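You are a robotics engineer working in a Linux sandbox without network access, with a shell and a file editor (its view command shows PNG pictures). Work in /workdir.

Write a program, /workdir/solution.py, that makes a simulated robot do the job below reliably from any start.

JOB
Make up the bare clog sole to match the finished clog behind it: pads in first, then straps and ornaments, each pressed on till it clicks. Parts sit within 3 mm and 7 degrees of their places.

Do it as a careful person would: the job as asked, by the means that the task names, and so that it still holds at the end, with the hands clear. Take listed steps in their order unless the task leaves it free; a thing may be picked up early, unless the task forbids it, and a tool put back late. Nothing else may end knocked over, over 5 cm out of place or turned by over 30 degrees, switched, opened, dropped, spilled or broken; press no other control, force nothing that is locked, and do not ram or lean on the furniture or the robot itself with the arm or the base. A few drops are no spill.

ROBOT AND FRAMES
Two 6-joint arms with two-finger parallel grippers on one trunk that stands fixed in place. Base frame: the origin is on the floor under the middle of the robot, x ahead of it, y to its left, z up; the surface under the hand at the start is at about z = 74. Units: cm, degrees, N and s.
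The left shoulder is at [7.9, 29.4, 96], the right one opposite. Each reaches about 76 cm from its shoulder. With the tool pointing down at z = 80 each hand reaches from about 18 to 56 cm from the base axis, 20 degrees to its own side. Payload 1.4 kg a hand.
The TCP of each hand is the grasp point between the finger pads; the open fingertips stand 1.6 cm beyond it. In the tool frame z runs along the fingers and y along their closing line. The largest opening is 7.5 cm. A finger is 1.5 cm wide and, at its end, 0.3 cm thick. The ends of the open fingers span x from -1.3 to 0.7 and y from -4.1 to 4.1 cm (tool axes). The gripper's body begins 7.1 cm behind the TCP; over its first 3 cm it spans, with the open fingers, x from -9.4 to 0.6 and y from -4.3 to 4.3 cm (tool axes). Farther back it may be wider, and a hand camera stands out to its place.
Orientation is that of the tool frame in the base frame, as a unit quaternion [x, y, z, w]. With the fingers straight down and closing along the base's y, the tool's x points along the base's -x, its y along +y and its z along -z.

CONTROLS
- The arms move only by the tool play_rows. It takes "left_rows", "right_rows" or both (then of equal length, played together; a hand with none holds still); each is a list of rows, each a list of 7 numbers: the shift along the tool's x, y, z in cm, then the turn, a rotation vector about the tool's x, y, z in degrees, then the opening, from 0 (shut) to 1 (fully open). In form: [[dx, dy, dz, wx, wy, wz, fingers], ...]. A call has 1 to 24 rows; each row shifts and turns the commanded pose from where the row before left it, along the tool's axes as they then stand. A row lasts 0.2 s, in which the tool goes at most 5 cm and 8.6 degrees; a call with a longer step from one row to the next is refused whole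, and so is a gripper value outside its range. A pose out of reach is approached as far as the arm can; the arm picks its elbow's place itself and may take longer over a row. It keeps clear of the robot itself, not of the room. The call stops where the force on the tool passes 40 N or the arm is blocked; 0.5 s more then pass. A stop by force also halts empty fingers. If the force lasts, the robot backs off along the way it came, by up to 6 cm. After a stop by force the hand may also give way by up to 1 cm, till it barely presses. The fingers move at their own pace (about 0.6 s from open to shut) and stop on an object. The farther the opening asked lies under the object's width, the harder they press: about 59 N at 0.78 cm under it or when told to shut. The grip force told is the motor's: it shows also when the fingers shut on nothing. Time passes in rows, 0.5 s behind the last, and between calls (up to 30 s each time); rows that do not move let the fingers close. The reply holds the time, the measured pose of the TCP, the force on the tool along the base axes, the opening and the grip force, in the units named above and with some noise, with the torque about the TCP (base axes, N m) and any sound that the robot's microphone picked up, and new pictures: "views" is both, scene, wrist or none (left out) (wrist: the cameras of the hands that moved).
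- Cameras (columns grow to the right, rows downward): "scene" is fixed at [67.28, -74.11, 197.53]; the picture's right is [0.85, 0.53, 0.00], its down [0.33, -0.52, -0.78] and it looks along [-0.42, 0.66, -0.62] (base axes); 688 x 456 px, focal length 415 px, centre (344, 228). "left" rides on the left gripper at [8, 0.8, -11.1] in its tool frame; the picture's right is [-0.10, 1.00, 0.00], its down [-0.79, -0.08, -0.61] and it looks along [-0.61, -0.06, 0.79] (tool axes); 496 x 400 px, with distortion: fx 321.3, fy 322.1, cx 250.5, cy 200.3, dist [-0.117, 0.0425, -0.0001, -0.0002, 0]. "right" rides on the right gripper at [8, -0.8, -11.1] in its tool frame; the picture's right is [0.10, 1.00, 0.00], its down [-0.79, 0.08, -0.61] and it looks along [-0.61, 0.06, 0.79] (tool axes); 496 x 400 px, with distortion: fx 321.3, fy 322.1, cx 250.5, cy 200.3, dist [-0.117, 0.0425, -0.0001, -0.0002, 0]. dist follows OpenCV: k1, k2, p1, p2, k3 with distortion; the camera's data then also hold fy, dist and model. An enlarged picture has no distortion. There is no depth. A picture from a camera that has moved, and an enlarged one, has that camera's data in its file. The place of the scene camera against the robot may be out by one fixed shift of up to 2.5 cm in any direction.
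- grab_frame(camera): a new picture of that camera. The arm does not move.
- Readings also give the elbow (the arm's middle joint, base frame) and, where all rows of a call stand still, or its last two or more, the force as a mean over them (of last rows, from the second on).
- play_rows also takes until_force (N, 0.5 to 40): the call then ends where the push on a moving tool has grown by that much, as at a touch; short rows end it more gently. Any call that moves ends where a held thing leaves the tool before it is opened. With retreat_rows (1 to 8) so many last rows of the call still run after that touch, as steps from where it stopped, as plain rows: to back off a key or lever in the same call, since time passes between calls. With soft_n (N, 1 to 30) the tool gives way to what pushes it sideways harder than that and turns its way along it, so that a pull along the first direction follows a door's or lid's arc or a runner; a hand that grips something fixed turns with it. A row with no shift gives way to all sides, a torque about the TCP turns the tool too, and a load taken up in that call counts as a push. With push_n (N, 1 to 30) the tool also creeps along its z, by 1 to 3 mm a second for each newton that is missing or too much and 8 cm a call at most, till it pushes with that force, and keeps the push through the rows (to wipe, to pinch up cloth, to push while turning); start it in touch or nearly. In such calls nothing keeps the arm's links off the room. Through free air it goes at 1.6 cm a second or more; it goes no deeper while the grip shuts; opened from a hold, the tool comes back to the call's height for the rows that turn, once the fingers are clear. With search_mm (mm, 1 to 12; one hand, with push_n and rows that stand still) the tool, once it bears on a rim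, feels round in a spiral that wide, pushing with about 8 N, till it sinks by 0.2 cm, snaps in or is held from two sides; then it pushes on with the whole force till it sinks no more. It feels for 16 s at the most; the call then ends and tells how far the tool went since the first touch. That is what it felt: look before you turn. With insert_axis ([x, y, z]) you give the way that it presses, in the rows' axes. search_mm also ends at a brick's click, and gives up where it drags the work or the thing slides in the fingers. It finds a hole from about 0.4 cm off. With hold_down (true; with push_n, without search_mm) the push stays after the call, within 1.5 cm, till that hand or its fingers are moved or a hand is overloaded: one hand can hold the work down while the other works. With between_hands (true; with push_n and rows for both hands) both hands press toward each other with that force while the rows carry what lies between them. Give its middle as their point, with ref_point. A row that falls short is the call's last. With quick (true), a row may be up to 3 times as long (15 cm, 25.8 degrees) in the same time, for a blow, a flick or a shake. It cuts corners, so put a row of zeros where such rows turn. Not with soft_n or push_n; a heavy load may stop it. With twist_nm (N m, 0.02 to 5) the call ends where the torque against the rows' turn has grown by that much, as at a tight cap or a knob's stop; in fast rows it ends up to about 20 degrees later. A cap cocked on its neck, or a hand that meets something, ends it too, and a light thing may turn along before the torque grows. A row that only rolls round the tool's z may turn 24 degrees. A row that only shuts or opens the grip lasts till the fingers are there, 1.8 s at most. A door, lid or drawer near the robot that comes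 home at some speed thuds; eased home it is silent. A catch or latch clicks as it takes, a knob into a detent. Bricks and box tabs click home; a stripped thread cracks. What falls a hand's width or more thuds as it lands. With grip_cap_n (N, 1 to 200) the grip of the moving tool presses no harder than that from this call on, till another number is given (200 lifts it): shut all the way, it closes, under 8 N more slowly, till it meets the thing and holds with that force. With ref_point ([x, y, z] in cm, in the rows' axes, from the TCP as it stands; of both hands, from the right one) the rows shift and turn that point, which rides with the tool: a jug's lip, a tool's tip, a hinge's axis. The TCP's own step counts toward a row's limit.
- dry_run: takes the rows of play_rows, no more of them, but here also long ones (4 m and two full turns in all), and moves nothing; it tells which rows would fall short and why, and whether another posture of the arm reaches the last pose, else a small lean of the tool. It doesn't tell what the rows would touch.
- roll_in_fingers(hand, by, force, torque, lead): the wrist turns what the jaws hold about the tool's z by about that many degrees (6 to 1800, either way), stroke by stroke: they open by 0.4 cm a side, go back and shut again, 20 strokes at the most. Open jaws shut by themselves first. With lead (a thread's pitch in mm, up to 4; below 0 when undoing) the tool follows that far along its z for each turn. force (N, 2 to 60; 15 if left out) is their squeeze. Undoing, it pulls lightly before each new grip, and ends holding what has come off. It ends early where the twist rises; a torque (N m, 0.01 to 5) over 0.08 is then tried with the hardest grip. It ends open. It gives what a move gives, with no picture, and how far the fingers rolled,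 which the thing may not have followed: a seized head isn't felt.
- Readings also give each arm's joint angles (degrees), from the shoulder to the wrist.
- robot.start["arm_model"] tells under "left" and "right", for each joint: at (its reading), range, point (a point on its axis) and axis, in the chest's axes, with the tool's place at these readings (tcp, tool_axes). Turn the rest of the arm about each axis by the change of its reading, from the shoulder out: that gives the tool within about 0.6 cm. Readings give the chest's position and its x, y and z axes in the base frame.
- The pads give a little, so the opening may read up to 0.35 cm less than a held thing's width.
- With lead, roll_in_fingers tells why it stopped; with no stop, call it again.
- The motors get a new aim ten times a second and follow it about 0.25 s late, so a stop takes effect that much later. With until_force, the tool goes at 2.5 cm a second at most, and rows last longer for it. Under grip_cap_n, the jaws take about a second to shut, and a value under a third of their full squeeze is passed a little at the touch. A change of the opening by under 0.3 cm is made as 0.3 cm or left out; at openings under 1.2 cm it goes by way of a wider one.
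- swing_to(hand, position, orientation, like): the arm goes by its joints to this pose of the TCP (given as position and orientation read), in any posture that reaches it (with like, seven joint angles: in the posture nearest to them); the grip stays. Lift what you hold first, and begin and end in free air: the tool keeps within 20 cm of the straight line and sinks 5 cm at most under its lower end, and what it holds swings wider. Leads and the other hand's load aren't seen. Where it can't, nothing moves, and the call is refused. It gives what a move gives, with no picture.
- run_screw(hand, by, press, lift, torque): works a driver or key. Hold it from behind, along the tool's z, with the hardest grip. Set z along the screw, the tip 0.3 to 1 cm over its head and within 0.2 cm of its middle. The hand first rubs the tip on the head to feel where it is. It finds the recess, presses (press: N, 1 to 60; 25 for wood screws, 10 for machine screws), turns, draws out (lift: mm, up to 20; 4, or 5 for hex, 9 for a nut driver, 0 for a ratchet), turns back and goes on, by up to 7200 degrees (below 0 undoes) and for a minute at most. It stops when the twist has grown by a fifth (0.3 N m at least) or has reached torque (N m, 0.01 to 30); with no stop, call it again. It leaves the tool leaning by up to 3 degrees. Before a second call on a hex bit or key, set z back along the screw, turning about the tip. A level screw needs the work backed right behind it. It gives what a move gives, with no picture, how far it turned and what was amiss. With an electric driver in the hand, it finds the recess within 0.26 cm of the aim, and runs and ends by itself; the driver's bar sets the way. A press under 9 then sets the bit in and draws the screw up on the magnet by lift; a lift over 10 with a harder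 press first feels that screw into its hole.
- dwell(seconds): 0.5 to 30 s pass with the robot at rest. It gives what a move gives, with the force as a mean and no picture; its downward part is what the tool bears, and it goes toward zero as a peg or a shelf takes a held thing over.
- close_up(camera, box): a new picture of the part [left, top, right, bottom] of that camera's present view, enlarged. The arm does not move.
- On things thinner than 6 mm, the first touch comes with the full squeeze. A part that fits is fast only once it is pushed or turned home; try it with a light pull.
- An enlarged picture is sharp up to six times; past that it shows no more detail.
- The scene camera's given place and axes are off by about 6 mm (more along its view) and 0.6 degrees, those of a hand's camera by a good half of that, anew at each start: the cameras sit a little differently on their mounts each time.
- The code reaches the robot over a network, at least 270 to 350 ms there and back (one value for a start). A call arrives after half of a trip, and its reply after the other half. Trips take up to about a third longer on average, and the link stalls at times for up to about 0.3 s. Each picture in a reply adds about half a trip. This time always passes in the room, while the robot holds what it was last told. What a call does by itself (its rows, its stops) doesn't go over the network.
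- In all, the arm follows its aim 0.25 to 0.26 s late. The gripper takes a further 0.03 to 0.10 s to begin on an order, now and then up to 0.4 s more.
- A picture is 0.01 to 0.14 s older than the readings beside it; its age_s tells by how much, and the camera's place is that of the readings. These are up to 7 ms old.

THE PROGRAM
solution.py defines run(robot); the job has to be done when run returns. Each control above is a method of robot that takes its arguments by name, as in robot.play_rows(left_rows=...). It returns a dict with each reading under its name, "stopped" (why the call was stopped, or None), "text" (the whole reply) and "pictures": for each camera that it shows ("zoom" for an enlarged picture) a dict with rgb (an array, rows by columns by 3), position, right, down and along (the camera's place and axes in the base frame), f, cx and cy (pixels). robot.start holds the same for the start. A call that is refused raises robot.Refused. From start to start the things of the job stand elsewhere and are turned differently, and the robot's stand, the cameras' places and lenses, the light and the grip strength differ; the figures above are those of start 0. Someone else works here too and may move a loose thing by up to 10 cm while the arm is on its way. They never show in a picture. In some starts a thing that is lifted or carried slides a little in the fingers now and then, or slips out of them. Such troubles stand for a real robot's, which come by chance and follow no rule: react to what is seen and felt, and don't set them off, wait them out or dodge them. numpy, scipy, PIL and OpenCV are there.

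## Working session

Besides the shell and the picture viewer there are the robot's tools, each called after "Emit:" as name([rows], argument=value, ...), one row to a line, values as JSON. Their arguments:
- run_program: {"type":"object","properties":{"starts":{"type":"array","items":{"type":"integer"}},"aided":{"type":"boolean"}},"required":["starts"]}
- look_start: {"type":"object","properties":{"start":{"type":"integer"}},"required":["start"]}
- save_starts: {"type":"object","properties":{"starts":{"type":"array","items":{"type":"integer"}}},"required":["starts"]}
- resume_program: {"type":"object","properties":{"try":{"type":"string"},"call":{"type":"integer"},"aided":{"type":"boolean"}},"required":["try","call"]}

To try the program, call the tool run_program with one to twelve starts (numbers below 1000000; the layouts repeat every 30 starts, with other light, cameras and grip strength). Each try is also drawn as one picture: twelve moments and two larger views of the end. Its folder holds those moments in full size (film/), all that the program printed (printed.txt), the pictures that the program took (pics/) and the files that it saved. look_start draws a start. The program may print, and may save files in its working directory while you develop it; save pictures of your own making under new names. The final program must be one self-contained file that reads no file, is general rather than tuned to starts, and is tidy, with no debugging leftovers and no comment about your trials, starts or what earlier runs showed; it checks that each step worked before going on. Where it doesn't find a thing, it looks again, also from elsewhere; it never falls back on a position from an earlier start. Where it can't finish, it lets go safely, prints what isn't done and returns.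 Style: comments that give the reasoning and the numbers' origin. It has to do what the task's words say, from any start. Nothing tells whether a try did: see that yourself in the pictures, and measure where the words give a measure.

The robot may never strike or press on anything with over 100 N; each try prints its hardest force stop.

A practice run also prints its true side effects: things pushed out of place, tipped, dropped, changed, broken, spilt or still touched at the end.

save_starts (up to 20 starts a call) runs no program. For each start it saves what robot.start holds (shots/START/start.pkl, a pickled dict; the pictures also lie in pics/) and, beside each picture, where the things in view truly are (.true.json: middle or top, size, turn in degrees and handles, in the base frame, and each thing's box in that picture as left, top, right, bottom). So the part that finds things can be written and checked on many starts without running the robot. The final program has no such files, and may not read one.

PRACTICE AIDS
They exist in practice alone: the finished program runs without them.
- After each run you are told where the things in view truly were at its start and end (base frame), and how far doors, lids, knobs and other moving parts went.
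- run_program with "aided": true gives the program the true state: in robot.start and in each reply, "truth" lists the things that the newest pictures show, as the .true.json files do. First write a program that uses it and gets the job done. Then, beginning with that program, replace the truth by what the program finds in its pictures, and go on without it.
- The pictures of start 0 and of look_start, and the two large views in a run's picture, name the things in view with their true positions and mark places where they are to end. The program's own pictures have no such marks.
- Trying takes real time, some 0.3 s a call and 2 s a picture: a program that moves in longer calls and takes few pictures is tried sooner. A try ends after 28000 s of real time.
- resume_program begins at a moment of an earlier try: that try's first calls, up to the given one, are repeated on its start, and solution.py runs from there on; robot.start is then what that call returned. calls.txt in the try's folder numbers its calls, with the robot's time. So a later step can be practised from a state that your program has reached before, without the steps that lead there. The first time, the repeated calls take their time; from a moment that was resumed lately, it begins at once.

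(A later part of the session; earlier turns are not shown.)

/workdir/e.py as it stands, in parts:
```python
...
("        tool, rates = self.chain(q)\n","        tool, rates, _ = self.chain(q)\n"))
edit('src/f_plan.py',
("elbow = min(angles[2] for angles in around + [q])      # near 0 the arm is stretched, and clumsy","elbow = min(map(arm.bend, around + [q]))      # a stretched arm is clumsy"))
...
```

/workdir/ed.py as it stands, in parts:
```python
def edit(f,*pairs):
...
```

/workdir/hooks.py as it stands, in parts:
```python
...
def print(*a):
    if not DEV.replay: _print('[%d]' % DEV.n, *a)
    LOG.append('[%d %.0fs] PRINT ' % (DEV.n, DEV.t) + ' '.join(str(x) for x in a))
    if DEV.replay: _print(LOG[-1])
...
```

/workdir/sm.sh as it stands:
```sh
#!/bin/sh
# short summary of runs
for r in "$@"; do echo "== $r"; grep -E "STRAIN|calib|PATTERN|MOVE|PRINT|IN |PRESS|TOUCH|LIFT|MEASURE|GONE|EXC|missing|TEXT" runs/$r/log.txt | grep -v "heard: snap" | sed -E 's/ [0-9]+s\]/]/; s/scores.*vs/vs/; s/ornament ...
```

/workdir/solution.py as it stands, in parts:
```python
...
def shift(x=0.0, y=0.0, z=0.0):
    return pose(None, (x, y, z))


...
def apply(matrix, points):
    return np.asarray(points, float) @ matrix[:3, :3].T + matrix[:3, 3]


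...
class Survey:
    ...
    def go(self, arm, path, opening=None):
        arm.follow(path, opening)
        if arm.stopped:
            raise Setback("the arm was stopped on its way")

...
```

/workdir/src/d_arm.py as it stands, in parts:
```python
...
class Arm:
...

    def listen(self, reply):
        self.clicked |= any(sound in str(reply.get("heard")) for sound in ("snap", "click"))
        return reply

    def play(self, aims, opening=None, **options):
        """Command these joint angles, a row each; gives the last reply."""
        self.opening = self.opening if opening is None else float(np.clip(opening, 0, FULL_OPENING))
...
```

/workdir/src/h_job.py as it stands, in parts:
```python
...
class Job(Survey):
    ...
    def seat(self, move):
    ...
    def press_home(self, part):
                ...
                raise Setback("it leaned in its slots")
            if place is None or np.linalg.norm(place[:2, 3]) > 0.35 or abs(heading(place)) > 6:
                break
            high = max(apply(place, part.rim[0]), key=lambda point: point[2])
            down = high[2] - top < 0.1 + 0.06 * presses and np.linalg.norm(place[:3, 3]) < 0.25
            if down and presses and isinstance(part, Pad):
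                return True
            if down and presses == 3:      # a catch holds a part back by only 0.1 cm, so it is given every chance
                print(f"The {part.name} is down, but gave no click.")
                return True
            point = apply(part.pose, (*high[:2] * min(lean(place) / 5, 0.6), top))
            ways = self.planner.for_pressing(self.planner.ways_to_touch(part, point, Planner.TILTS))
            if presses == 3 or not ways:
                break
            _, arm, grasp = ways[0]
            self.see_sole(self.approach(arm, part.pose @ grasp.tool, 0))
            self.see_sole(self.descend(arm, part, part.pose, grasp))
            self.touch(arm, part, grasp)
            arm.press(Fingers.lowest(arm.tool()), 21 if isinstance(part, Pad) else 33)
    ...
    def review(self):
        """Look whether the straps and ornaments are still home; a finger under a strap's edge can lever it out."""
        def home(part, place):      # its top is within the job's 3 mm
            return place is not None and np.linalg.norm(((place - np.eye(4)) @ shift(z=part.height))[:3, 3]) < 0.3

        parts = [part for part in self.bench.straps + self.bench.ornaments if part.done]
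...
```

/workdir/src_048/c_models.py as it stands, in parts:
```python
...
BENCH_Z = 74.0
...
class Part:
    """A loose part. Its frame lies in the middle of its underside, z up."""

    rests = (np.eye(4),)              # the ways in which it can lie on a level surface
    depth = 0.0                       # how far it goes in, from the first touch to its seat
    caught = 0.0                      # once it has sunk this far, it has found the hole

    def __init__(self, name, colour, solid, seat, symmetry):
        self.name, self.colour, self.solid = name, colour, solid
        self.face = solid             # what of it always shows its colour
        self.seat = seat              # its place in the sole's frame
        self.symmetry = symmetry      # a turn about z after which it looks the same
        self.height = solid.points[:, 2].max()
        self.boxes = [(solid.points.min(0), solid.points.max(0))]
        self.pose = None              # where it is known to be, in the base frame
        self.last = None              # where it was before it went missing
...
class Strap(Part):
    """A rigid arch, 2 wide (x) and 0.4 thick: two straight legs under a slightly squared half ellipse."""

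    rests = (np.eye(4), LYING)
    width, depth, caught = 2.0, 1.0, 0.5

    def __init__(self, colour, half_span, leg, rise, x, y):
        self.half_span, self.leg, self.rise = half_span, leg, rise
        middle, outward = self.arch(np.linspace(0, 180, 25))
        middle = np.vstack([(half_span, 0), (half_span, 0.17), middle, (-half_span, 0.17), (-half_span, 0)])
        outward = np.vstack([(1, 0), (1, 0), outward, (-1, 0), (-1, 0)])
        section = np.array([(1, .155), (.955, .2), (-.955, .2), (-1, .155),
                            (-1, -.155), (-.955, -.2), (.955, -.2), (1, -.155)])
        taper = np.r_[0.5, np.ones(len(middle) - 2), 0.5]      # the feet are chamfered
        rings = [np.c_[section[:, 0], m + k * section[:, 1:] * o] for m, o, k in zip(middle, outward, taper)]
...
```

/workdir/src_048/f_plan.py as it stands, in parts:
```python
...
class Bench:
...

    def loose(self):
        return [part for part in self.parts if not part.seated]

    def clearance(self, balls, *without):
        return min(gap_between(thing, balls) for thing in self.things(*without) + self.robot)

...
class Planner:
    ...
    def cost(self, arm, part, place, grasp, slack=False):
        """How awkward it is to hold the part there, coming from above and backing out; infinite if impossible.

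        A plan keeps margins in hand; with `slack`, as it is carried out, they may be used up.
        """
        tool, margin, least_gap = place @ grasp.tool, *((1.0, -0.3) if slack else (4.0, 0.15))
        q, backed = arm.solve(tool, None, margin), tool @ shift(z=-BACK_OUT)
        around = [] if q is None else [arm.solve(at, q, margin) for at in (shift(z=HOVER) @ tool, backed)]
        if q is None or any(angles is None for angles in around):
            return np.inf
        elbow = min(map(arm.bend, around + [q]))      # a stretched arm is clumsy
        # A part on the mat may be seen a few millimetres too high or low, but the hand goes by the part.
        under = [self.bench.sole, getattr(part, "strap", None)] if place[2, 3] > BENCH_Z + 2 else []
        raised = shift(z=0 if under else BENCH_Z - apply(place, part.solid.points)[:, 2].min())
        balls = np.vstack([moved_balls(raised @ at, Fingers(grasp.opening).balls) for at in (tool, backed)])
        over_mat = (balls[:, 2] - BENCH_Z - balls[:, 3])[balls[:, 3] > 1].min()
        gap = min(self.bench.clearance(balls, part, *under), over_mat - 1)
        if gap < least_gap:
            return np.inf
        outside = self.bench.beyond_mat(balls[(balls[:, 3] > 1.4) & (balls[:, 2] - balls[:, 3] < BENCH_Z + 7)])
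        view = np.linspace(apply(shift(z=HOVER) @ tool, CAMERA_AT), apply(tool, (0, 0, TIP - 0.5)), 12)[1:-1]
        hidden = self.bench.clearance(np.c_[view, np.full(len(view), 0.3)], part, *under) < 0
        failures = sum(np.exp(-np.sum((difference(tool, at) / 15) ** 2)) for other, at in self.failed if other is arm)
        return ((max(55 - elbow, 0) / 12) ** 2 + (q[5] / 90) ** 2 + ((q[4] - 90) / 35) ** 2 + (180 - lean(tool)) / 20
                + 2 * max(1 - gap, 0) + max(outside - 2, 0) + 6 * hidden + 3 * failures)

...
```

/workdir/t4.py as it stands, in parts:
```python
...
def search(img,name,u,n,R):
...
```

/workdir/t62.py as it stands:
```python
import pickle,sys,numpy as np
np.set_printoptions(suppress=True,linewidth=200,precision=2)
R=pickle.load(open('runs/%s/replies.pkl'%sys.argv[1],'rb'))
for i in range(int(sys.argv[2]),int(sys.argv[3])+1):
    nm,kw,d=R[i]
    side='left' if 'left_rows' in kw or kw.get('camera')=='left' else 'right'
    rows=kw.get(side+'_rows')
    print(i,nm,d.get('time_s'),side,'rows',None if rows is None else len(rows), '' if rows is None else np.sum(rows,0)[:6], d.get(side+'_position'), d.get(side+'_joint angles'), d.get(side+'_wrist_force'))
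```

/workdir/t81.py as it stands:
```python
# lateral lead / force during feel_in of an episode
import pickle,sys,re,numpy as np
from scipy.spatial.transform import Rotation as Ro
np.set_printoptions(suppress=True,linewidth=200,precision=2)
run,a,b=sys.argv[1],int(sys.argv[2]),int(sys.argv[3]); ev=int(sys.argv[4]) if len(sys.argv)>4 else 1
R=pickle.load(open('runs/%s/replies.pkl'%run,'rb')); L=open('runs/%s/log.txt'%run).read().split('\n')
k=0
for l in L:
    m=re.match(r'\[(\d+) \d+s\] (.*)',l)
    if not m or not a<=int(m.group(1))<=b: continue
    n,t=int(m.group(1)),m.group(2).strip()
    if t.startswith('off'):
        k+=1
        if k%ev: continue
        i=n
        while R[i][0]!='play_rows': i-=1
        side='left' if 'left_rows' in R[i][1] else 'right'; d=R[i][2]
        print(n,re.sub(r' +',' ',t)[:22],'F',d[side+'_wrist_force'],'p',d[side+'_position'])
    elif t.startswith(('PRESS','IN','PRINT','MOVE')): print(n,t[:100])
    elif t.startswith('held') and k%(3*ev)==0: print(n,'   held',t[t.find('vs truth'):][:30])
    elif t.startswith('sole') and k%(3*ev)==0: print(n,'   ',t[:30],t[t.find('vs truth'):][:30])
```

```bash
cd /workdir && for s in 277 280 293 295 284 275 272 281; do ./sm.sh 049_start$s | grep -E "==|STRAIN|TEXT|PATTERN"; done; ./sm.sh 049_start284 | grep -E "blue|PRESS" | cut -c1-120; grep -E "^\[(4[3-9]|5[0-9]|6[0-2]) " runs/049_start277/log.txt | cut -c1-150 | head -30
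```

```text
== 049_start277
[60] PATTERN [78.41 5.56 81.16] -89.9 [('bra', 'blu', 0.0), ('bra', 'yel', 0.0), ('flo', 'red', -30.0)]
== 049_start280
[44] PATTERN [67.81 10.5 81.44] -92.4 [('bra', 'blu', 0.0), ('bra', 'yel', 0.0), ('flo', 'red', -30.0)]
== 049_start293
[44] PATTERN [67.88 20.74 81.47] -91.5 [('bra', 'blu', 0.0), ('bra', 'yel', 0.0), ('flo', 'red', -30.0)]
== 049_start295
[46] PATTERN [77.68 16.11 81.47] -91.8 [('bra', 'blu', 0.0), ('bra', 'yel', 0.0), ('flo', 'red', -30.0)]
== 049_start284
[44] PATTERN [67.9 16.26 81.49] -92.9 [('bra', 'blu', 0.0), ('bra', 'yel', 0.0), ('flo', 'red', -30.0)]
[602] TEXT heard: pop, snap
== 049_start275
[43] PATTERN [58.52 5.77 81.04] -90.0 [('bra', 'blu', 0.0), ('bra', 'yel', 0.0), ('flo', 'red', -30.0)]
== 049_start272
[44] PATTERN [67.94 16. 81.42] -92.3 [('bra', 'blu', 0.0), ('bra', 'yel', 0.0), ('flo', 'red', -30.0)]
== 049_start281
[44] PATTERN [68.41 11.01 81.65] -88.7 [('bra', 'blu', 0.0), ('bra', 'yel', 0.0), ('flo', 'red', -30.0)]
[136] PRESS [7, 11, 12, 16, 19, 22, 24, 1] no click 
[223] PRESS [5, 9, 11, 13, 18, 21, 23, 2] no click 
[346] PRESS [5, 10, 12, 16, 18, 19, 3] CLICK 
[393] PRESS [7, 10, 11, -1] CLICK 
[396] MOVE blue strap [34.45 27.47] lean 0 left tilt 8 width 2.0 home
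[427] IN blue strap True steps 10
[439] PRESS [6, 8, 11, 14, 16, 20, 23, 4] CLICK 
[449] MEASURE blue strap [ 0.01 -0.05 0.01 -0.59 -0.17 0.19] score 0.96 n 336 off 0.02
[492] PRESS [6, 8, 4] CLICK 
[503] MEASURE blue strap [ 0.01 -0.05 0.01 -0.57 -0.28 0.17] score 0.97 n 298 off 0.02
[544] PRESS [7, 2] CLICK 
[555] MEASURE blue strap [ 0. -0.06 0.02 -0.66 -0.23 0.2 ] score 0.95 n 299 off 0.03
[603] PRESS [0] CLICK 
[612] MEASURE blue strap [-0.03 -0.05 0.14 -0.66 -0.14 0.13] score 0.96 n 286 off 0.15
[53 116s] PRINT The pattern: the finished clog's ornaments can't be made out.
[55 121s] find_sole [57.78  6.84 77.41] -111.8
[60 131s] PATTERN [78.41  5.56 81.16] -89.9 [('bra', 'blu', 0.0), ('bra', 'yel', 0.0), ('flo', 'red', -30.0)]
```

```bash
cd /workdir && python3 t81.py 049_start284 555 612; python3 t62.py 049_start284 592 606; grep -l "pop" runs/*/log.txt; grep -h "heard" runs/*/log.txt | sed -E 's/.*heard/heard/' | sort | uniq -c
```

```text
555 MOVE brass ornament [ 28.23 -10.3 ] lean 1 left tilt 1 width 1.7 home
583    held 3
587    held 9
587     sole [50.35 15.07 77.53] -93.2 5
589     sole [50.39 15.11 77.5 ] -93.2 2
592    held 3
592     sole [50.35 15.09 77.51] -93.2 6
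592 off [-0.02 -0.04 0.86  F [0.2, -0.5, 1.1] p [49.87, 13.44, 85.49]
593 off [-0.01 -0.03 0.79  F [-1.2, 0.7, 0.9] p [49.91, 13.43, 85.42]
594 off [-0.07 -0.02 0.49  F [0.1, -0.6, 0.5] p [49.87, 13.48, 85.13]
595 off [-0.08 -0. 0.4 0.0 F [-4.0, 1.4, 1.3] p [49.87, 13.48, 85.03]
596 off [ 0.08 0.02 0.38 0 F [-0.6, -0.7, 0.5] p [50.01, 13.41, 85.01]
599 off [ 0.09 -0. 0.39 -0 F [-1.7, -0.4, 2.8] p [50.0, 13.42, 84.98]
600 off [ 0.09 -0. 0.38 -0 F [-4.2, 0.7, 1.3] p [49.98, 13.43, 84.96]
601 off [ 0.08 -0.01 0.35  F [-3.4, 0.0, 2.5] p [49.98, 13.42, 84.93]
602 off [ 0.02 0.07 0.17 0 F [0.5, 0.4, 0.2] p [49.96, 13.46, 84.76]
602 IN brass ornament True steps 12
603 PRESS [0] CLICK
608     sole [50.43 15.17 77.49] -93.3 0
611     sole [50.45 15.07 77.58] -93.2 0
592 close_up None left rows None  None None None
593 play_rows 937.3 left rows 1 [ 0.03 -0.01  0.23  0.1   0.04  0.04] [49.91, 13.43, 85.42] [25.8, 54.2, 0.0, 54.2, 71.5, 90.7, -65.4] [-1.2, 0.7, 0.9]
594 play_rows 938.3 left rows 1 [ 0.02 -0.02  0.21  0.12  0.05  0.04] [49.87, 13.48, 85.13] [25.8, 54.2, 0.0, 54.9, 70.9, 90.7, -65.4] [0.1, -0.6, 0.5]
595 play_rows 939.4 left rows 1 [-0.05  0.12  0.15 -0.21 -0.1   0.04] [49.87, 13.48, 85.03] [25.8, 54.3, 0.0, 54.8, 70.9, 90.7, -65.4] [-4.0, 1.4, 1.3]
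596 play_rows 940.5 left rows 1 [ 0.01 -0.05  0.26  0.16  0.06  0.06] [50.01, 13.41, 85.01] [25.8, 54.3, 0.0, 54.9, 70.5, 90.7, -65.4] [-0.6, -0.7, 0.5]
597 play_rows 941.5 left rows 1 [ 0.05 -0.13  0.22  0.36  0.15  0.06] [50.01, 13.42, 85.0] [25.8, 54.3, 0.0, 54.9, 70.6, 90.7, -65.6] [0.0, -0.2, 1.8]
598 play_rows 942.7 left rows 2 [ 0.  0.  0. -0. -0. -0.] [50.0, 13.42, 84.98] [25.8, 54.4, 0.0, 54.9, 70.6, 90.7, -65.6] [-1.7, -0.4, 2.8]
599 close_up None left rows None  None None None
600 play_rows 944.4 left rows 1 [ 0.02 -0.05 -0.04  0.15  0.15 -0.08] [49.98, 13.43, 84.96] [25.8, 54.4, 0.0, 54.9, 70.6, 90.7, -65.6] [-4.2, 0.7, 1.3]
601 play_rows 945.4 left rows 1 [ 0.02 -0.04  0.15  0.14  0.16 -0.08] [49.98, 13.42, 84.93] [25.8, 54.4, 0.0, 54.9, 70.6, 90.7, -65.6] [-3.4, 0.0, 2.5]
602 play_rows 946.6 left rows 1 [ 0.01 -0.05  0.05  0.17  0.11 -0.08] [49.96, 13.46, 84.76] [25.9, 54.8, 0.0, 54.6, 70.8, 91.0, -65.6] [0.5, 0.4, 0.2]
603 play_rows 948.2 left rows 4 [-0.23  0.19 -0.93 -1.14 -0.58  0.06] [49.91, 13.44, 84.76] [25.9, 54.8, 0.0, 54.6, 70.9, 91.0, -65.6] [-2.5, 1.7, 0.4]
604 play_rows 949.9 left rows 4 [-0.1   0.01 -0.14 -0.16 -0.12  0.05] [49.93, 13.41, 84.77] [25.9, 54.8, 0.0, 54.6, 70.8, 91.0, -65.6] [2.2, 0.0, 0.4]
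605 play_rows 951.9 left rows 5 [ 0.  0.  0. -0. -0. -0.] [49.91, 13.43, 84.73] [25.9, 54.8, 0.0, 54.8, 70.7, 91.0, -65.6] [2.6, -1.2, -0.3]
606 play_rows 953.5 left rows 4 [-0.2   0.08 -3.89 -0.87 -0.4  -0.05] [49.8, 13.38, 87.6] [26.1, 54.4, 0.0, 49.0, 77.1, 90.9, -65.6] [-1.2, 1.3, -1.7]
runs/049_start284/log.txt
      1 heard: pop, snap
    507 heard: snap
      2 heard: thud
      1 heard: thud, thud
      1 heard: thud, thud, thud, thud
```

View /workdir/runs/049_start284/film.png

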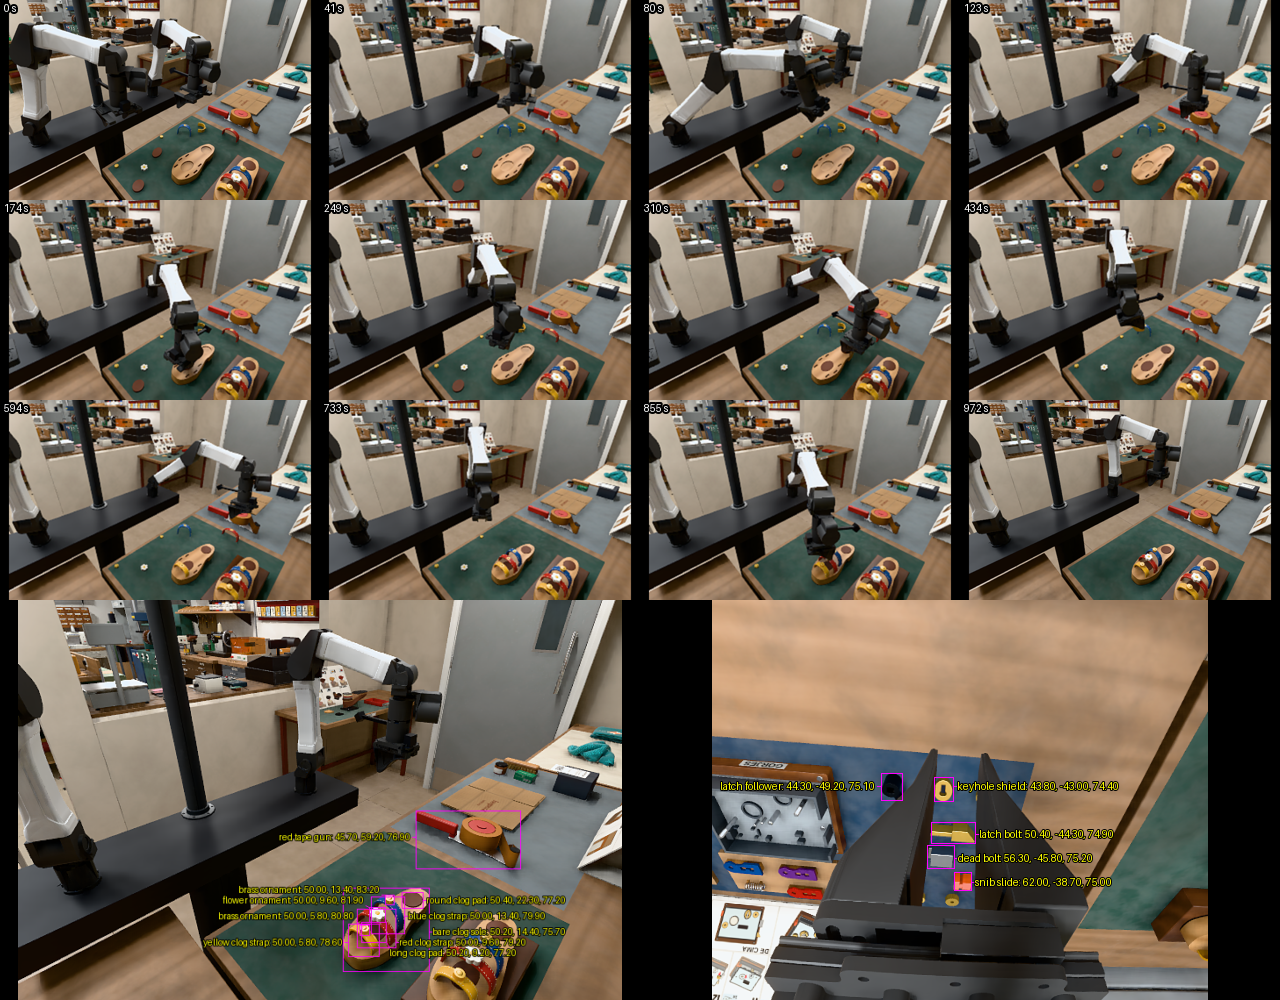

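```bash
cd /workdir && grep -h "MEASURE" runs/04[89]_*/log.txt | python3 -c "
import sys,re,numpy as np
np.set_printoptions(suppress=True,precision=3,linewidth=150)
D={}
for l in sys.stdin:
    m=re.search(r'MEASURE (\w+) \w+ \[(.*?)\] score ([\d.]+)',l)
    if m: D.setdefault(m.group(1),[]).append(list(map(float,m.group(2).split()))+[float(m.group(3))])
    else: print(l.strip()[:100])
for k,v in D.items():
    v=np.array(v); print(k,len(v),'z',np.percentile(v[:,2],[0,1,50,99]),np.sort(v[:,2])[-4:],'score min',np.sort(v[:,6])[:3])
"; sed -n 120,206p src/c_models.py; grep -n "def fit_seated" -A16 src/e_find.py; grep -n "clicked" src/*.py hooks.py dev.py
```

```text
long 41 z [-0.07  -0.058  0.02   0.442] [0.36 0.41 0.43 0.45] score min [0.86 0.86 0.87]
round 41 z [-0.05  -0.046  0.01   0.364] [0.22 0.32 0.34 0.38] score min [0.82 0.85 0.86]
yellow 87 z [-0.02  -0.011  0.     0.026] [0.02 0.02 0.02 0.06] score min [0.74 0.82 0.82]
red 87 z [-0.05  -0.024  0.01   0.021] [0.02 0.02 0.02 0.03] score min [0.86 0.9  0.9 ]
blue 87 z [-0.04  -0.031  0.     0.054] [0.02 0.03 0.04 0.14] score min [0.56 0.78 0.79]
brass 84 z [0.04  0.048 0.07  0.112] [0.1  0.11 0.11 0.12] score min [0.76 0.78 0.8 ]
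flower 40 z [0.03  0.034 0.08  0.09 ] [0.09 0.09 0.09 0.09] score min [0.87 0.88 0.9 ]

    def look_for(self, cues, seen_at):
        others = cues.hidden
        cues.hidden = others | cv2.dilate(self.stud.paint(cues.view, seen_at, cues.view.blank()), np.ones((5, 5)))
        super().look_for(cues, seen_at)
        seen = apply(seen_at, self.stitches)
        # Stitches count once the outline has settled, if they face the camera and show as separate specks.
        if cues.reach <= 4 and cues.view.focal[0] / seen_at[2, 3] > 22:
            facing = (unit(seen) * (self.stitch_normals @ seen_at[:3, :3].T)).sum(1) < -0.3
            cues.dots(self.stitches[facing], cues.view.project(seen[facing]))
        cues.hidden = others


class Ornament(Part):
    """A button 0.8 high with a low dome on top and a socket for a strap's stud below."""

    depth, caught = 0.5, 0.25

    def __init__(self, name, colour, edge, width, symmetry):
        self.width = width
        super().__init__(name, colour, Solid.prism(edge, [(0, 1), (0.8, 1)]), None, symmetry)
        self.rim, self.dome = level_rim(edge, 0.8, 0.1), level_rim(ellipse(0.485, 0.485), 0.8, 0.2, hole=True)
        self.face, self.strap = Solid.prism(edge, [(0.75, 1), (0.8, 1)]), None

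    def look_for(self, cues, seen_at):
        """Only its flat top shows well: that is brighter than its sides and its dome."""
        points, outward = self.rim
        near = faces_camera(points, outward, seen_at) > 0
        cues.rim(points[near], outward[near], seen_at, "bright")
        cues.rim(points[~near], outward[~near], seen_at, "bright", plain=False)
        cues.rim(*self.dome, seen_at, "bright", noise=2.0)


def make_parts():
    """The pads, the straps from the lowest to the highest, and the ornaments."""
    angle = np.linspace(0, 2 * np.pi, 72, endpoint=False)
    petals = ellipse(1, 1, 72) * (1.158 + 0.34 * np.abs(np.sin(3 * angle)))[:, None]
    pads = [Pad("long pad", 6.2, 4.0, 5.343, 0.087), Pad("round pad", 5.0, 4.2, -7.885, -0.212)]
    straps = [Strap("yellow", 2.983, 1.44, 2.25, 8.746, 0.16), Strap("red", 3.995, 1.5, 3.285, 4.944, 0.0),
              Strap("blue", 3.355, 1.58, 4.41, 1.144, -0.22)]
    ornaments = [Ornament("brass ornament", "yellow", ellipse(0.855, 0.855, 32), 1.7, 30) for _ in range(2)]
    return pads, straps, ornaments + [Ornament("flower ornament", "white", petals, 2.7, 60)]


class Sole:
    """A sole with whatever is already seated on it."""

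    def __init__(self, parts):
        self.parts = parts
        self.pose = None
        self.solid = Solid.prism(SOLE_OUTLINE, [(-SOLE_HEIGHT, 1), (0, 1)])
        self.boxes = [(np.array([x0, -y, -SOLE_HEIGHT]), np.array([x1, y, 0]))
                      for x0, x1, y in ((-12.5, -1.5, 3.7), (-1.5, 10, 4.9), (10, 12.7, 3.6))]
        self.outline = level_rim(SOLE_OUTLINE, 0, 0.4)
        self.rims = {part: [np.concatenate(k) for k in zip(*(level_rim(h, 0, 0.25, True) for h in part.holes()))]
                     for part in parts if not isinstance(part, Ornament)}

    def bears(self, place):
        return cv2.pointPolygonTest(SOLE_OUTLINE.astype(np.float32), tuple((inv(self.pose) @ place)[:2, 3]), False) > 0

    def put(self, place):
        self.pose = place
        for part in self.parts:
            if part.seated:
                part.pose = place @ part.seat

    def paint(self, view, seen_at, mask):
        return self.solid.paint(view, seen_at, mask)

    def look_for(self, cues, seen_at):
        others, covered = cues.hidden, cues.view.blank()
        standing = [part for part in self.parts if part.seated and not isinstance(part, Pad)]
        # Ornaments hide straps, and a strap those that are farther from the camera.
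        for part in sorted(standing, key=lambda part: (isinstance(part, Strap),
                                                       np.linalg.norm(apply(seen_at @ part.seat, (0, 0, 3))))):
            if isinstance(part, Strap) and part.done:
                cues.seat = part.seat
                part.look_for(cues, seen_at @ part.seat)
                cues.seat, cues.floor = np.eye(4), -np.inf
            cues.hidden = others | cv2.dilate(part.paint(cues.view, seen_at @ part.seat, covered), np.ones((7, 7)))
        cues.rim(*self.outline, seen_at, "wood", noise=1.5)
        for part, rim in self.rims.items():
            if not part.seated:
                cues.rim(*rim, seen_at, "wood")
        cues.hidden = others


74:def fit_seated(part, sights):
75-    """A part's pose in its seat's frame, or None if it isn't near. A strap may lean by up to 30 degrees."""
76-    reaches = (10, 7, 5, 3, 2) if isinstance(part, Ornament) else (22, 16, 12, 8, 5, 3, 2)
77-    fit = max((Fit(part, sights, np.eye(4), np.eye(4), (0.5, 0.5, 0.5, 8, 8, 5), reaches, turn(y=angle))
78-               for angle in ((0, -12, 12, -24, 24) if isinstance(part, Strap) else (0,))), key=lambda fit: fit.count)
79-    # An empty seat scores under 0.3. More is asked of a pad, since no click vouches for it.
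80-    return fit.pose if fit.score > (0.7 if isinstance(part, Pad) else 0.5) else None
81-
82-
83-def match_patch(part, shot, patch, floor, others):
84-    """The best fit of a part resting at height `floor` to a patch of its colour, or None.
85-
86-    Every rest and heading is drawn over the patch; the two that cover it best are refined.
87-    """
88-    view, camera = shot.view, shot.camera
89-    to_camera, free = inv(camera), 1 - shot.hidden(others, 1)
90-
src/d_arm.py:140:        self.clicked = self.stopped = self.adrift = False
src/d_arm.py:232:        self.clicked |= any(sound in str(reply.get("heard")) for sound in ("snap", "click"))
src/d_arm.py:348:            if self.load > TOUCH and fell < 0.07 or self.clicked or sunk > farthest:
src/d_arm.py:366:            if self.clicked or np.linalg.norm(ahead[:3]) > 14.5 or np.linalg.norm(ahead[3:]) > 19.5:
src/h_job.py:103:        arm.clicked = False
src/h_job.py:109:        arm.clicked = False
src/h_job.py:151:            arm.clicked = False
src/h_job.py:161:        part.done = arm.clicked
src/h_job.py:180:        arm.clicked = False
src/h_job.py:194:            if i % 5 == 0 and not arm.clicked:
src/h_job.py:203:            if sunk > part.caught or resting > (18 if isinstance(part, Pad) else 6) or arm.clicked:
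src/h_job.py:225:        part, arm.clicked = arm.part, False
src/h_job.py:231:        if isinstance(part, Ornament) and not arm.clicked:
src/h_job.py:312:            if arm.clicked:
hooks.py:27:hook(Arm, 'touch_down', lambda r, arm, far: say('  touch_down', r, 'load %.1f' % arm.load, 'clicked' if arm.clicked else ''))
hooks.py:30:    say('PRESS', [round(d[arm.side + '_wrist_force'][2]) for nm, _, d in DEV.replies[DEV.n1 + 1:]], 'CLICK' if arm.clicked else 'no click', 'STOPPED' if arm.stopped else '')
```

```bash
cd /workdir && cat x20.py; cat dev.py; sed -n 1,80p hooks.py | cut -c1-200
```

```text
# resume on 037_start199 after the blue strap was levered loose
class Late:
    def __init__(s, robot):
        s.robot = robot; s.now = robot.start; s.start = pickle.load(open('/workdir/shots/199/start.pkl', 'rb')); s.Refused = robot.Refused
    def __getattr__(s, name): return getattr(s.robot, name)
def _run(robot):
    job = Job(robot); b = job.bench; now = robot.robot.now
    for a in job.arms:
        a.q = np.array(now[a.side + '_joint angles'])[JOINTS]; a.read(now); a.aim = a.q; a.opening = a.gap
    for p in b.pads + b.straps[:2]: p.seated = p.done = True
    b.straps[2].seated = True
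    b.sole.put(shift(52.6, 9.7, 77.4) @ turn(z=-90)); job.sole_in_doubt = False
    job.persist("The calibration", job.calibrate, 4)
    job.persist("The pattern", job.read_pattern, 4)
    b.straps[2].done = True
    for o in b.ornaments:
        if o.strap is not b.straps[2]: o.seated = o.done = o.handled = True
    b.sole.put(b.sole.pose)
    _p = job.persist; job.persist = lambda n, a, t: _p(n, a, min(t, 6))
    for stage in (job.fit_all, job.put_down_all, job.park):
        try: stage()
        except Setback as t: print(t)
    print([p.name for p in b.parts if not p.done])
_run2 = run
def run(robot): _run2(Late(robot))


# ============================== dev harness (not part of the final program)
import pickle, time, traceback, os, sys
np.set_printoptions(suppress=True, linewidth=200, precision=2)
class DEV:
    replies = []; fits = []; n = 0; truth = {}; job = None; t = 0; replay = False
class Rec:
    def __init__(s, robot):
        s.robot = robot; s.start = robot.start; s.Refused = getattr(robot, 'Refused', Exception); s.keep('start', {}, robot.start)
    def keep(s, name, kw, r):
        d = dict(r); DEV.t = r.get('time_s', DEV.t)
        if r.get('truth'):
            for nm in {t['name'] for t in r['truth']}: DEV.truth[nm] = [t for t in r['truth'] if t['name'] == nm]
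            DEV.fresh = {t['name'] for t in r['truth']}
        DEV.n = len(DEV.replies)
        if not DEV.replay:
            d['pictures'] = {k: {**p, 'rgb': cv2.imencode('.png', p['rgb'], [16, 1])[1]} for k, p in (r.get('pictures') or {}).items()}
        DEV.replies.append((name, kw, d))
        if name != 'start':
            for l in r.get('text', '').split('\n'):
                if l and not l.startswith(('left_', 'right_', 'time', 'chest', 'left joints', 'right joints', 'stops so far')) and name == 'play_rows': say('   TEXT', l[:200])
    def __getattr__(s, name):
        def call(**kw):
            r = getattr(s.robot, name)(**kw); s.keep(name, kw, r); return r
        return call
LOG = []
def say(*a):
    LOG.append('[%d %.0fs] ' % (DEV.n, DEV.t) + ' '.join(str(x) for x in a))
    if DEV.replay: print(LOG[-1])
TN = {'long pad': 'long clog pad', 'round pad': 'round clog pad', 'yellow strap': 'yellow clog strap', 'red strap': 'red clog strap', 'blue strap': 'blue clog strap'}
def centre(thing, place):
    if isinstance(thing, Sole): return apply(place, (0, 0, -1.7))
    return apply(place, (0, 0, (thing.height + .55) / 2 if isinstance(thing, Strap) else .45 if isinstance(thing, Ornament) else .4))
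def vs_truth(thing, place):
    nm = 'bare clog sole' if isinstance(thing, Sole) else TN.get(thing.name, thing.name); c = centre(thing, place)
    if nm not in DEV.truth: return ''
    t = min(DEV.truth[nm], key=lambda t: np.linalg.norm(c - t['centre']))
    return 'vs truth%s %s yaw %.1f/%s tilt %s' % ('' if nm in DEV.fresh else '(old)', c - t['centre'], heading(place), t['yaw'], t['tilt'])
_fit_near = fit_near
def fit_near(thing, shot, place, spread, reaches, others=()):
    f = _fit_near(thing, shot, place, spread, reaches, others); DEV.fits.append((DEV.n, thing, shot, f, shot.hidden(others) if DEV.replay else None)) if DEV.replay else None
    return f
def hook(cls, name, after=None, before=None):
    old = getattr(cls, name) if not isinstance(cls, dict) else cls[name]
    def new(*a, **k):
        if before: before(*a, **k)
        r = old(*a, **k)
        if after: after(r, *a, **k)
        return r
    if isinstance(cls, dict): cls[name] = new
    else: setattr(cls, name, new)
_run = run
def run(robot):
    t0 = time.process_time()
    try: _run(Rec(robot))
    except Exception: say('EXC', traceback.format_exc()[-1500:]); print('EXC', traceback.format_exc()[-600:])
    if not DEV.replay:
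        pickle.dump(DEV.replies, open('replies.pkl', 'wb')); open('log.txt', 'w').write('\n'.join(LOG))
    print('cpu %.0f' % (time.process_time() - t0))
def dbg(thing, shot, fit):
    if DEV.replay: DEV.fits.append((DEV.n, thing, shot, fit, shot.hidden()))
class Hybrid:
    """recorded replies up to call n, then the live robot"""
    def __init__(s, robot, run, n):
        s.R = pickle.load(open('/workdir/runs/%s/replies.pkl' % run, 'rb'))[:n + 1]; s.i = 0; s.robot = robot; s.start = s.dec(s.R[0][2]); s.Refused = robot.Refused
    def dec(s, r): return {**r, 'pictures': {k: {**p, 'rgb': cv2.imdecode(p['rgb'], 1)} for k, p in r['pictures'].items()}}
    def __getattr__(s, name):
        def call(**kw):
            s.i += 1
            if s.i < len(s.R):
                assert s.R[s.i][0] == name, ('DIVERGED', s.i, name)
                if s.i == len(s.R) - 1 and getattr(DEV, 'cut', None): DEV.cut_now = True
                return s.dec(s.R[s.i][2])
            return getattr(s.robot, name)(**kw)
        return call
def resume(run_, n):
    global run
    inner = run
    def run(robot): inner(Hybrid(robot, run_, n))
def snap(name, shot): cv2.imwrite(name + '.png', np.clip(shot.view.rgb[..., ::-1], 0, 255).astype(np.uint8))
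def _cal(r, arms, sightings, ff):
    say('calib miss %.2f' % r[1], 'n', len(sightings), 'scores', [round(f.score, 2) for _, f in sightings], 'fing', [round(f.score, 2) for _, f in ff], vs_truth(DEV.job.bench.sole, r[0]))
    for a in arms: say('   ', a.side, a.offsets, a.foot, unstep(inv(a.given_mount) @ a.mount))
hook(globals(), 'calibrate', _cal)
hook(Survey, '__init__', lambda r, s, robot: setattr(DEV, 'job', s))
hook(Survey, 'read_pattern', lambda r, s: say('PATTERN', s.bench.pattern[0].pose[:3, 3], '%.1f' % heading(s.bench.pattern[0].pose), [(o.name[:3], o.strap.name[:3], round(float(heading(o.seat)), 1)) fo
hook(Survey, 'confirm', lambda r, s, part, shot, place: say('  confirm', part.name, place[:3, 3], 'REJECTED' if r is None else 'lean %.0f ' % lean(r) + vs_truth(part, r)))
hook(Survey, 'find_parts', lambda r, s, wanted: s.missing() and say('find_parts missing', [p.name for p in s.missing()]))
hook(Survey, 'find_sole', lambda r, s: say('find_sole', s.bench.sole.pose[:3, 3], '%.1f' % heading(s.bench.sole.pose)))
hook(Survey, 'has_gone', lambda r, s, thing, colour, shot: r and say('GONE', getattr(thing, 'name', 'sole')))
hook(Planner, 'next_move', lambda m, s, part: say('MOVE', part.name, part.pose[:2, 3], 'lean %.0f' % lean(part.pose), m.arm.side, 'tilt %.0f' % (180 - lean(part.pose @ m.grasp.tool)), 'width', m.grasp
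hook(Job, 'see_held', lambda r, s, arm, *a: say('  held gap %.2f' % arm.gap, unstep(arm.held @ DEV.grasp.tool), 'score %.2f' % r.score, vs_truth(arm.part, arm.tool() @ arm.held)))
hook(Job, 'feel_height', lambda r, s, arm, part, *a: say('  felt z %.2f seen %.2f' % (part.pose[2, 3], DEV.z0)), lambda s, arm, part, *a: setattr(DEV, 'z0', part.pose[2, 3]))
hook(Job, 'come_over', before=lambda s, part, move, *a: setattr(DEV, 'grasp', move.grasp))
hook(Job, 'see_sole', lambda r, s, *a, **k: say('  sole', s.bench.sole.pose[:3, 3], '%.1f score %.2f' % (heading(s.bench.sole.pose), DEV.lastfit.score), vs_truth(s.bench.sole, s.bench.sole.pose)))
hook(Job, 'offset', lambda r, s, arm, seat: say('    off', r, 'load %.1f' % arm.load))
hook(Job, 'feel_in', lambda r, s, arm, seat: say('IN', arm.part.name, r, 'steps', DEV.n - DEV.n0), lambda s, arm, seat: setattr(DEV, 'n0', DEV.n))
DEV.allfits = []
hook(Fit, '__init__', lambda r, s, *a, **k: DEV.allfits.append(s))
def _fs(r, part, sights):
    f = max(DEV.allfits, key=lambda f: f.count)
    say('MEASURE', part.name, None if r is None else unstep(r), 'score %.2f' % f.score, 'n', f.count, 'off %.2f' % (9 if r is None else np.linalg.norm(apply(r, (0, 0, part.height)) - (0, 0, part.heigh
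hook(globals(), "fit_seated", _fs, lambda *a: DEV.allfits.clear())
hook(Arm, 'play', lambda r, arm, *a, **k: (arm.adrift or 3 < arm.strain and abs(arm.load) < 6 and len(a[0]) == 1) and say('   STRAIN %.1f load %.1f' % (arm.strain, arm.load), 'ADRIFT' if arm.adrift el
hook(Job, 'let_go', before=lambda s, arm, opening: say('  let go, load %.1f gap %.2f' % (arm.load, arm.gap)))
hook(Fit, '__init__', lambda r, s, *a, **k: setattr(DEV, 'lastfit', s))
hook(Arm, 'touch_down', lambda r, arm, far: say('  touch_down', r, 'load %.1f' % arm.load, 'clicked' if arm.clicked else ''))
hook(Arm, "settle_at", lambda r, arm, goal: say("  settle", r, "steps", DEV.n - DEV.n2, difference(arm.tool(), goal)), lambda *a: setattr(DEV, "n2", DEV.n))
def _press(r, arm, point, hardest):
    say('PRESS', [round(d[arm.side + '_wrist_force'][2]) for nm, _, d in DEV.replies[DEV.n1 + 1:]], 'CLICK' if arm.clicked else 'no click', 'STOPPED' if arm.stopped else '')
hook(Arm, 'press', _press, lambda *a: setattr(DEV, 'n1', DEV.n))
_print = print
def print(*a):
    if not DEV.replay: _print('[%d]' % DEV.n, *a)
    LOG.append('[%d %.0fs] PRINT ' % (DEV.n, DEV.t) + ' '.join(str(x) for x in a))
    if DEV.replay: _print(LOG[-1])
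def say(*a):
    LOG.append('[%d %.0fs] ' % (DEV.n, DEV.t) + ' '.join(str(x) for x in a))
    if DEV.replay: _print(LOG[-1])
hook(Arm, 'set_fingers', lambda r, arm, o: o == 0 and say('  gripped gap %.2f of %.2f' % (arm.gap, DEV.grasp.width if hasattr(DEV, 'grasp') else 0)))
hook(Job, 'touch', before=lambda s, arm, part, grasp: say('TOUCH', arm.side, 'tilt %.0f' % (180 - lean(part.pose @ grasp.tool)), 'q', arm.q))
hook(Job, 'lift_off', lambda r, s, arm, g: say('LIFT off ok'))
```

```bash
cd /workdir && cp -r src src_049 && python3 - <<'E'
from ed import edit
edit('src/d_arm.py',
("        self.clicked = self.stopped = self.adrift = False\n","        self.clicked = self.popped = self.stopped = self.adrift = False\n"),
('''    def listen(self, reply):
        self.clicked |= any(sound in str(reply.get("heard")) for sound in ("snap", "click"))
''','''    def listen(self, reply):
        """A catch snaps as it takes, and pops as it lets go."""
        heard = str(reply.get("heard"))
        self.clicked |= "snap" in heard or "click" in heard
        self.popped |= "pop" in heard
'''))
edit('src/c_models.py',
('''    caught = 0.0                      # once it has sunk this far, it has found the hole
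''','''    caught = 0.0                      # once it has sunk this far, it has found the hole
    risen = 0.3                       # seen this far above its seat, it has come loose
'''),
('''    width, depth, caught = 2.0, 1.0, 0.5
''','''    width, depth, caught = 2.0, 1.0, 0.5
    risen = 0.08                      # resting on its catches it is 0.13 too high, and it is seen to 0.05
'''))
edit('src/f_plan.py',
('''        # A part on the mat may be seen a few millimetres too high or low, but the hand goes by the part.
        under = [self.bench.sole, getattr(part, "strap", None)] if place[2, 3] > BENCH_Z + 2 else []
        raised = shift(z=0 if under else BENCH_Z - apply(place, part.solid.points)[:, 2].min())
''','''        joined = self.bench.joined_to(part) if place[2, 3] > BENCH_Z + 2 else []
        # A part on the mat may be seen a few millimetres too high or low, but the hand goes by the part.
        raised = shift(z=0 if joined else BENCH_Z - apply(place, part.solid.points)[:, 2].min())
'''),
("clearance(balls, part, *under)","clearance(balls, part, *joined)"),
("0.3)], part, *under) < 0","0.3)], part, *joined) < 0"),
('''    def loose(self):
''','''    def joined_to(self, part):
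        """What a part touches in its seat. A strap is pressed through the ornament on it, so that is no obstacle."""
        above = [ornament for ornament in self.ornaments if ornament.seated and ornament.strap is part]
        return [self.sole, getattr(part, "strap", None)] + above

    def loose(self):
'''))
edit('src/h_job.py',
('''        part.done = arm.clicked

''','''        part.done = arm.clicked
        if arm.popped:      # as an ornament's catch takes, it can pull the strap up out of that one's own
            getattr(part, "strap", part).done = False

'''),
("        part, arm.clicked = arm.part, False\n","        part, arm.clicked, arm.popped = arm.part, False, False\n"),
('''                print(f"The {part.name} is down, but gave no click.")
''','''                print(f"The {part.name} is down, but gave no click.")
                part.risen = Part.risen
'''),
('''        def home(part, place):      # its top is within the job's 3 mm
            return place is not None and np.linalg.norm(((place - np.eye(4)) @ shift(z=part.height))[:3, 3]) < 0.3
''','''        def home(part, place):      # its foot is down, and its top within the job's 3 mm
            top = np.array([0, 0, part.height])
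            return place is not None and place[2, 3] < part.risen and np.linalg.norm(apply(place, top) - top) < 0.3
'''))
E
awk 'length>120' src/*.py; grep -n "under" src/f_plan.py; ./build.sh dev; echo "resume('049_start284', 603)" >> solution.py
```

```text
246:        """A move that drags a flat part over the mat, under the fingertips, to where it is easier to take."""
```

Emit:
resume_program(try="049_start284", call=603)

```text
start 284: the program ran to its end; ended at 1038 s after 33 calls; force stops 0; side effects: none; picture: runs/050_start284/film.png
truly, at the start (base frame, cm): bare clog sole middle [50.2, 14.4, 75.7], turned -93.0 degrees; round clog pad middle [41.7, -9.2, 74.4], turned -67.0 degrees; long clog pad middle [34.4, 7.3, 74.4], turned -70.0 degrees; yellow clog strap middle [38.5, 37.4, 75.0], turned -145.0 degrees; brass ornament middle [28.1, 16.2, 74.4], turned -59.0 degrees; red clog strap middle [52.6, 42.3, 76.8], turned -95.0 degrees; flower ornament middle [36.9, -2.4, 74.4], turned -92.0 degrees; blue clog strap middle [34.6, 26.7, 77.4], turned -62.0 degrees; brass ornament middle [28.2, -10.4, 74.4], turned -50.0 degrees; finished clog middle [67.8, 15.5, 82.8], turned -90.0 degrees; pattern riser middle [67.8, 15.5, 76.0], turned -90.0 degrees; knob rose middle [44.3, -37.0, 74.4], turned -90.0 degrees; red tape gun middle [45.7, 59.2, 76.9], turned 5.0 degrees
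truly, at the end (base frame, cm): bare clog sole middle [50.2, 14.4, 75.7], turned -93.0 degrees; round clog pad middle [50.4, 22.3, 77.2], turned 88.0 degrees; long clog pad middle [50.2, 9.2, 77.2], turned -93.0 degrees; yellow clog strap middle [50.0, 5.8, 78.6], turned 87.0 degrees; brass ornament middle [50.0, 5.8, 80.8], turned -133.0 degrees; red clog strap middle [50.0, 9.6, 79.2], turned -93.0 degrees; flower ornament middle [50.0, 9.6, 81.9], turned -153.0 degrees; blue clog strap middle [50.0, 13.4, 79.8], turned -93.0 degrees; brass ornament middle [50.0, 13.4, 83.1], turned -95.0 degrees; keyhole shield middle [43.8, -43.0, 74.4], turned -90.0 degrees; latch follower middle [44.3, -49.2, 75.1], turned -90.0 degrees; latch bolt middle [50.4, -44.3, 74.9], turned -90.0 degrees; red tape gun middle [45.7, 59.2, 76.9], turned 5.0 degrees; dead bolt middle [56.3, -45.8, 75.2], turned -90.0 degrees; snib slide middle [62.0, -38.7, 75.0], turned -90.0 degrees
truly, parts that move: small brown carton back bottom flap turns from 90 (shut) to 0 (open) degrees: 0 at the start, 0 to 0 on the way, 0 at the end; small brown carton back top flap turns from 90 (shut) to 0 (open) degrees: 0 at the start, 0 to 0 on the way, 0 at the end
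[237] The yellow strap: it was not where it had been seen.
[636] The clog is made up.
[636] cpu 37
```

```bash
cd /workdir && grep -E "^\[6(0[2-9]|[1-3][0-9]) " runs/050_start284/log.txt | grep -E "MEASURE|PRESS|TOUCH|TEXT|PRINT|touch_down" | cut -c1-150; tail -3 solution.py; diff -r src src_049 | head -90
```

```text
[602 947s]    TEXT heard: pop, snap
[602 947s]   touch_down False load 0.2 clicked
[603 948s] PRESS [0] CLICK 
[612 997s] MEASURE blue strap [-0.02 -0.01  0.11 -0.51 -0.12 -0.14] score 0.94 n 281 off 0.13
[616 1005s] TOUCH left tilt 8 q [21.11 52.49 51.85 66.7  90.74  2.77]
[621 1011s]   touch_down True load 4.8 
[627 1019s]    TEXT heard: snap
[628 1020s] PRESS [4, 8, 11, 13, 16, 19, 2] CLICK 
[635 1033s] MEASURE yellow strap [-0.01  0.03  0.01  0.81  0.17 -0.37] score 0.87 n 253 off 0.02
[635 1033s] MEASURE red strap [-0.01  0.02  0.01  0.33  0.15  0.45] score 0.91 n 245 off 0.01
[635 1033s] MEASURE blue strap [ 0.   -0.05  0.01 -0.72 -0.22 -0.16] score 0.95 n 280 off 0.03
[635 1033s] MEASURE brass ornament [-0.01 -0.03  0.08 -0.85  0.73  0.07] score 0.92 n 127 off 0.09
[635 1033s] MEASURE brass ornament [-0.01 -0.04  0.07 -2.04  0.96  0.62] score 0.94 n 130 off 0.07
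[635 1033s] MEASURE flower ornament [ 0.01 -0.01  0.09 -0.26 -0.02 -0.06] score 0.99 n 224 off 0.09
[636 1038s] PRINT The clog is made up.
hook(Job, 'touch', before=lambda s, arm, part, grasp: say('TOUCH', arm.side, 'tilt %.0f' % (180 - lean(part.pose @ grasp.tool)), 'q', arm.q))
hook(Job, 'lift_off', lambda r, s, arm, g: say('LIFT off ok'))
resume('049_start284', 603)
diff -r src/c_models.py src_049/c_models.py
36d35
<     risen = 0.3                       # seen this far above its seat, it has come loose
88d86
<     risen = 0.08                      # resting on its catches it is 0.13 too high, and it is seen to 0.05
diff -r src/d_arm.py src_049/d_arm.py
140c140
<         self.clicked = self.popped = self.stopped = self.adrift = False
---
>         self.clicked = self.stopped = self.adrift = False
232,235c232
<         """A catch snaps as it takes, and pops as it lets go."""
<         heard = str(reply.get("heard"))
<         self.clicked |= "snap" in heard or "click" in heard
<         self.popped |= "pop" in heard
---
>         self.clicked |= any(sound in str(reply.get("heard")) for sound in ("snap", "click"))
diff -r src/f_plan.py src_049/f_plan.py
32,36d31
<     def joined_to(self, part):
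<         """What a part touches in its seat. A strap is pressed through the ornament on it, so that is no obstacle."""
<         above = [ornament for ornament in self.ornaments if ornament.seated and ornament.strap is part]
<         return [self.sole, getattr(part, "strap", None)] + above
< 
162d156
<         joined = self.bench.joined_to(part) if place[2, 3] > BENCH_Z + 2 else []
164c158,159
<         raised = shift(z=0 if joined else BENCH_Z - apply(place, part.solid.points)[:, 2].min())
---
>         under = [self.bench.sole, getattr(part, "strap", None)] if place[2, 3] > BENCH_Z + 2 else []
>         raised = shift(z=0 if under else BENCH_Z - apply(place, part.solid.points)[:, 2].min())
167c162
<         gap = min(self.bench.clearance(balls, part, *joined), over_mat - 1)
---
>         gap = min(self.bench.clearance(balls, part, *under), over_mat - 1)
172c167
<         hidden = self.bench.clearance(np.c_[view, np.full(len(view), 0.3)], part, *joined) < 0
---
>         hidden = self.bench.clearance(np.c_[view, np.full(len(view), 0.3)], part, *under) < 0
diff -r src/h_job.py src_049/h_job.py
162,163d161
<         if arm.popped:      # as an ornament's catch takes, it can pull the strap up out of that one's own
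<             getattr(part, "strap", part).done = False
227c225
<         part, arm.clicked, arm.popped = arm.part, False, False
---
>         part, arm.clicked = arm.part, False
303d300
<                 part.risen = Part.risen
349,351c346,347
<         def home(part, place):      # its foot is down, and its top within the job's 3 mm
<             top = np.array([0, 0, part.height])
<             return place is not None and place[2, 3] < part.risen and np.linalg.norm(apply(place, top) - top) < 0.3
---
>         def home(part, place):      # its top is within the job's 3 mm
>             return place is not None and np.linalg.norm(((place - np.eye(4)) @ shift(z=part.height))[:3, 3]) < 0.3
```

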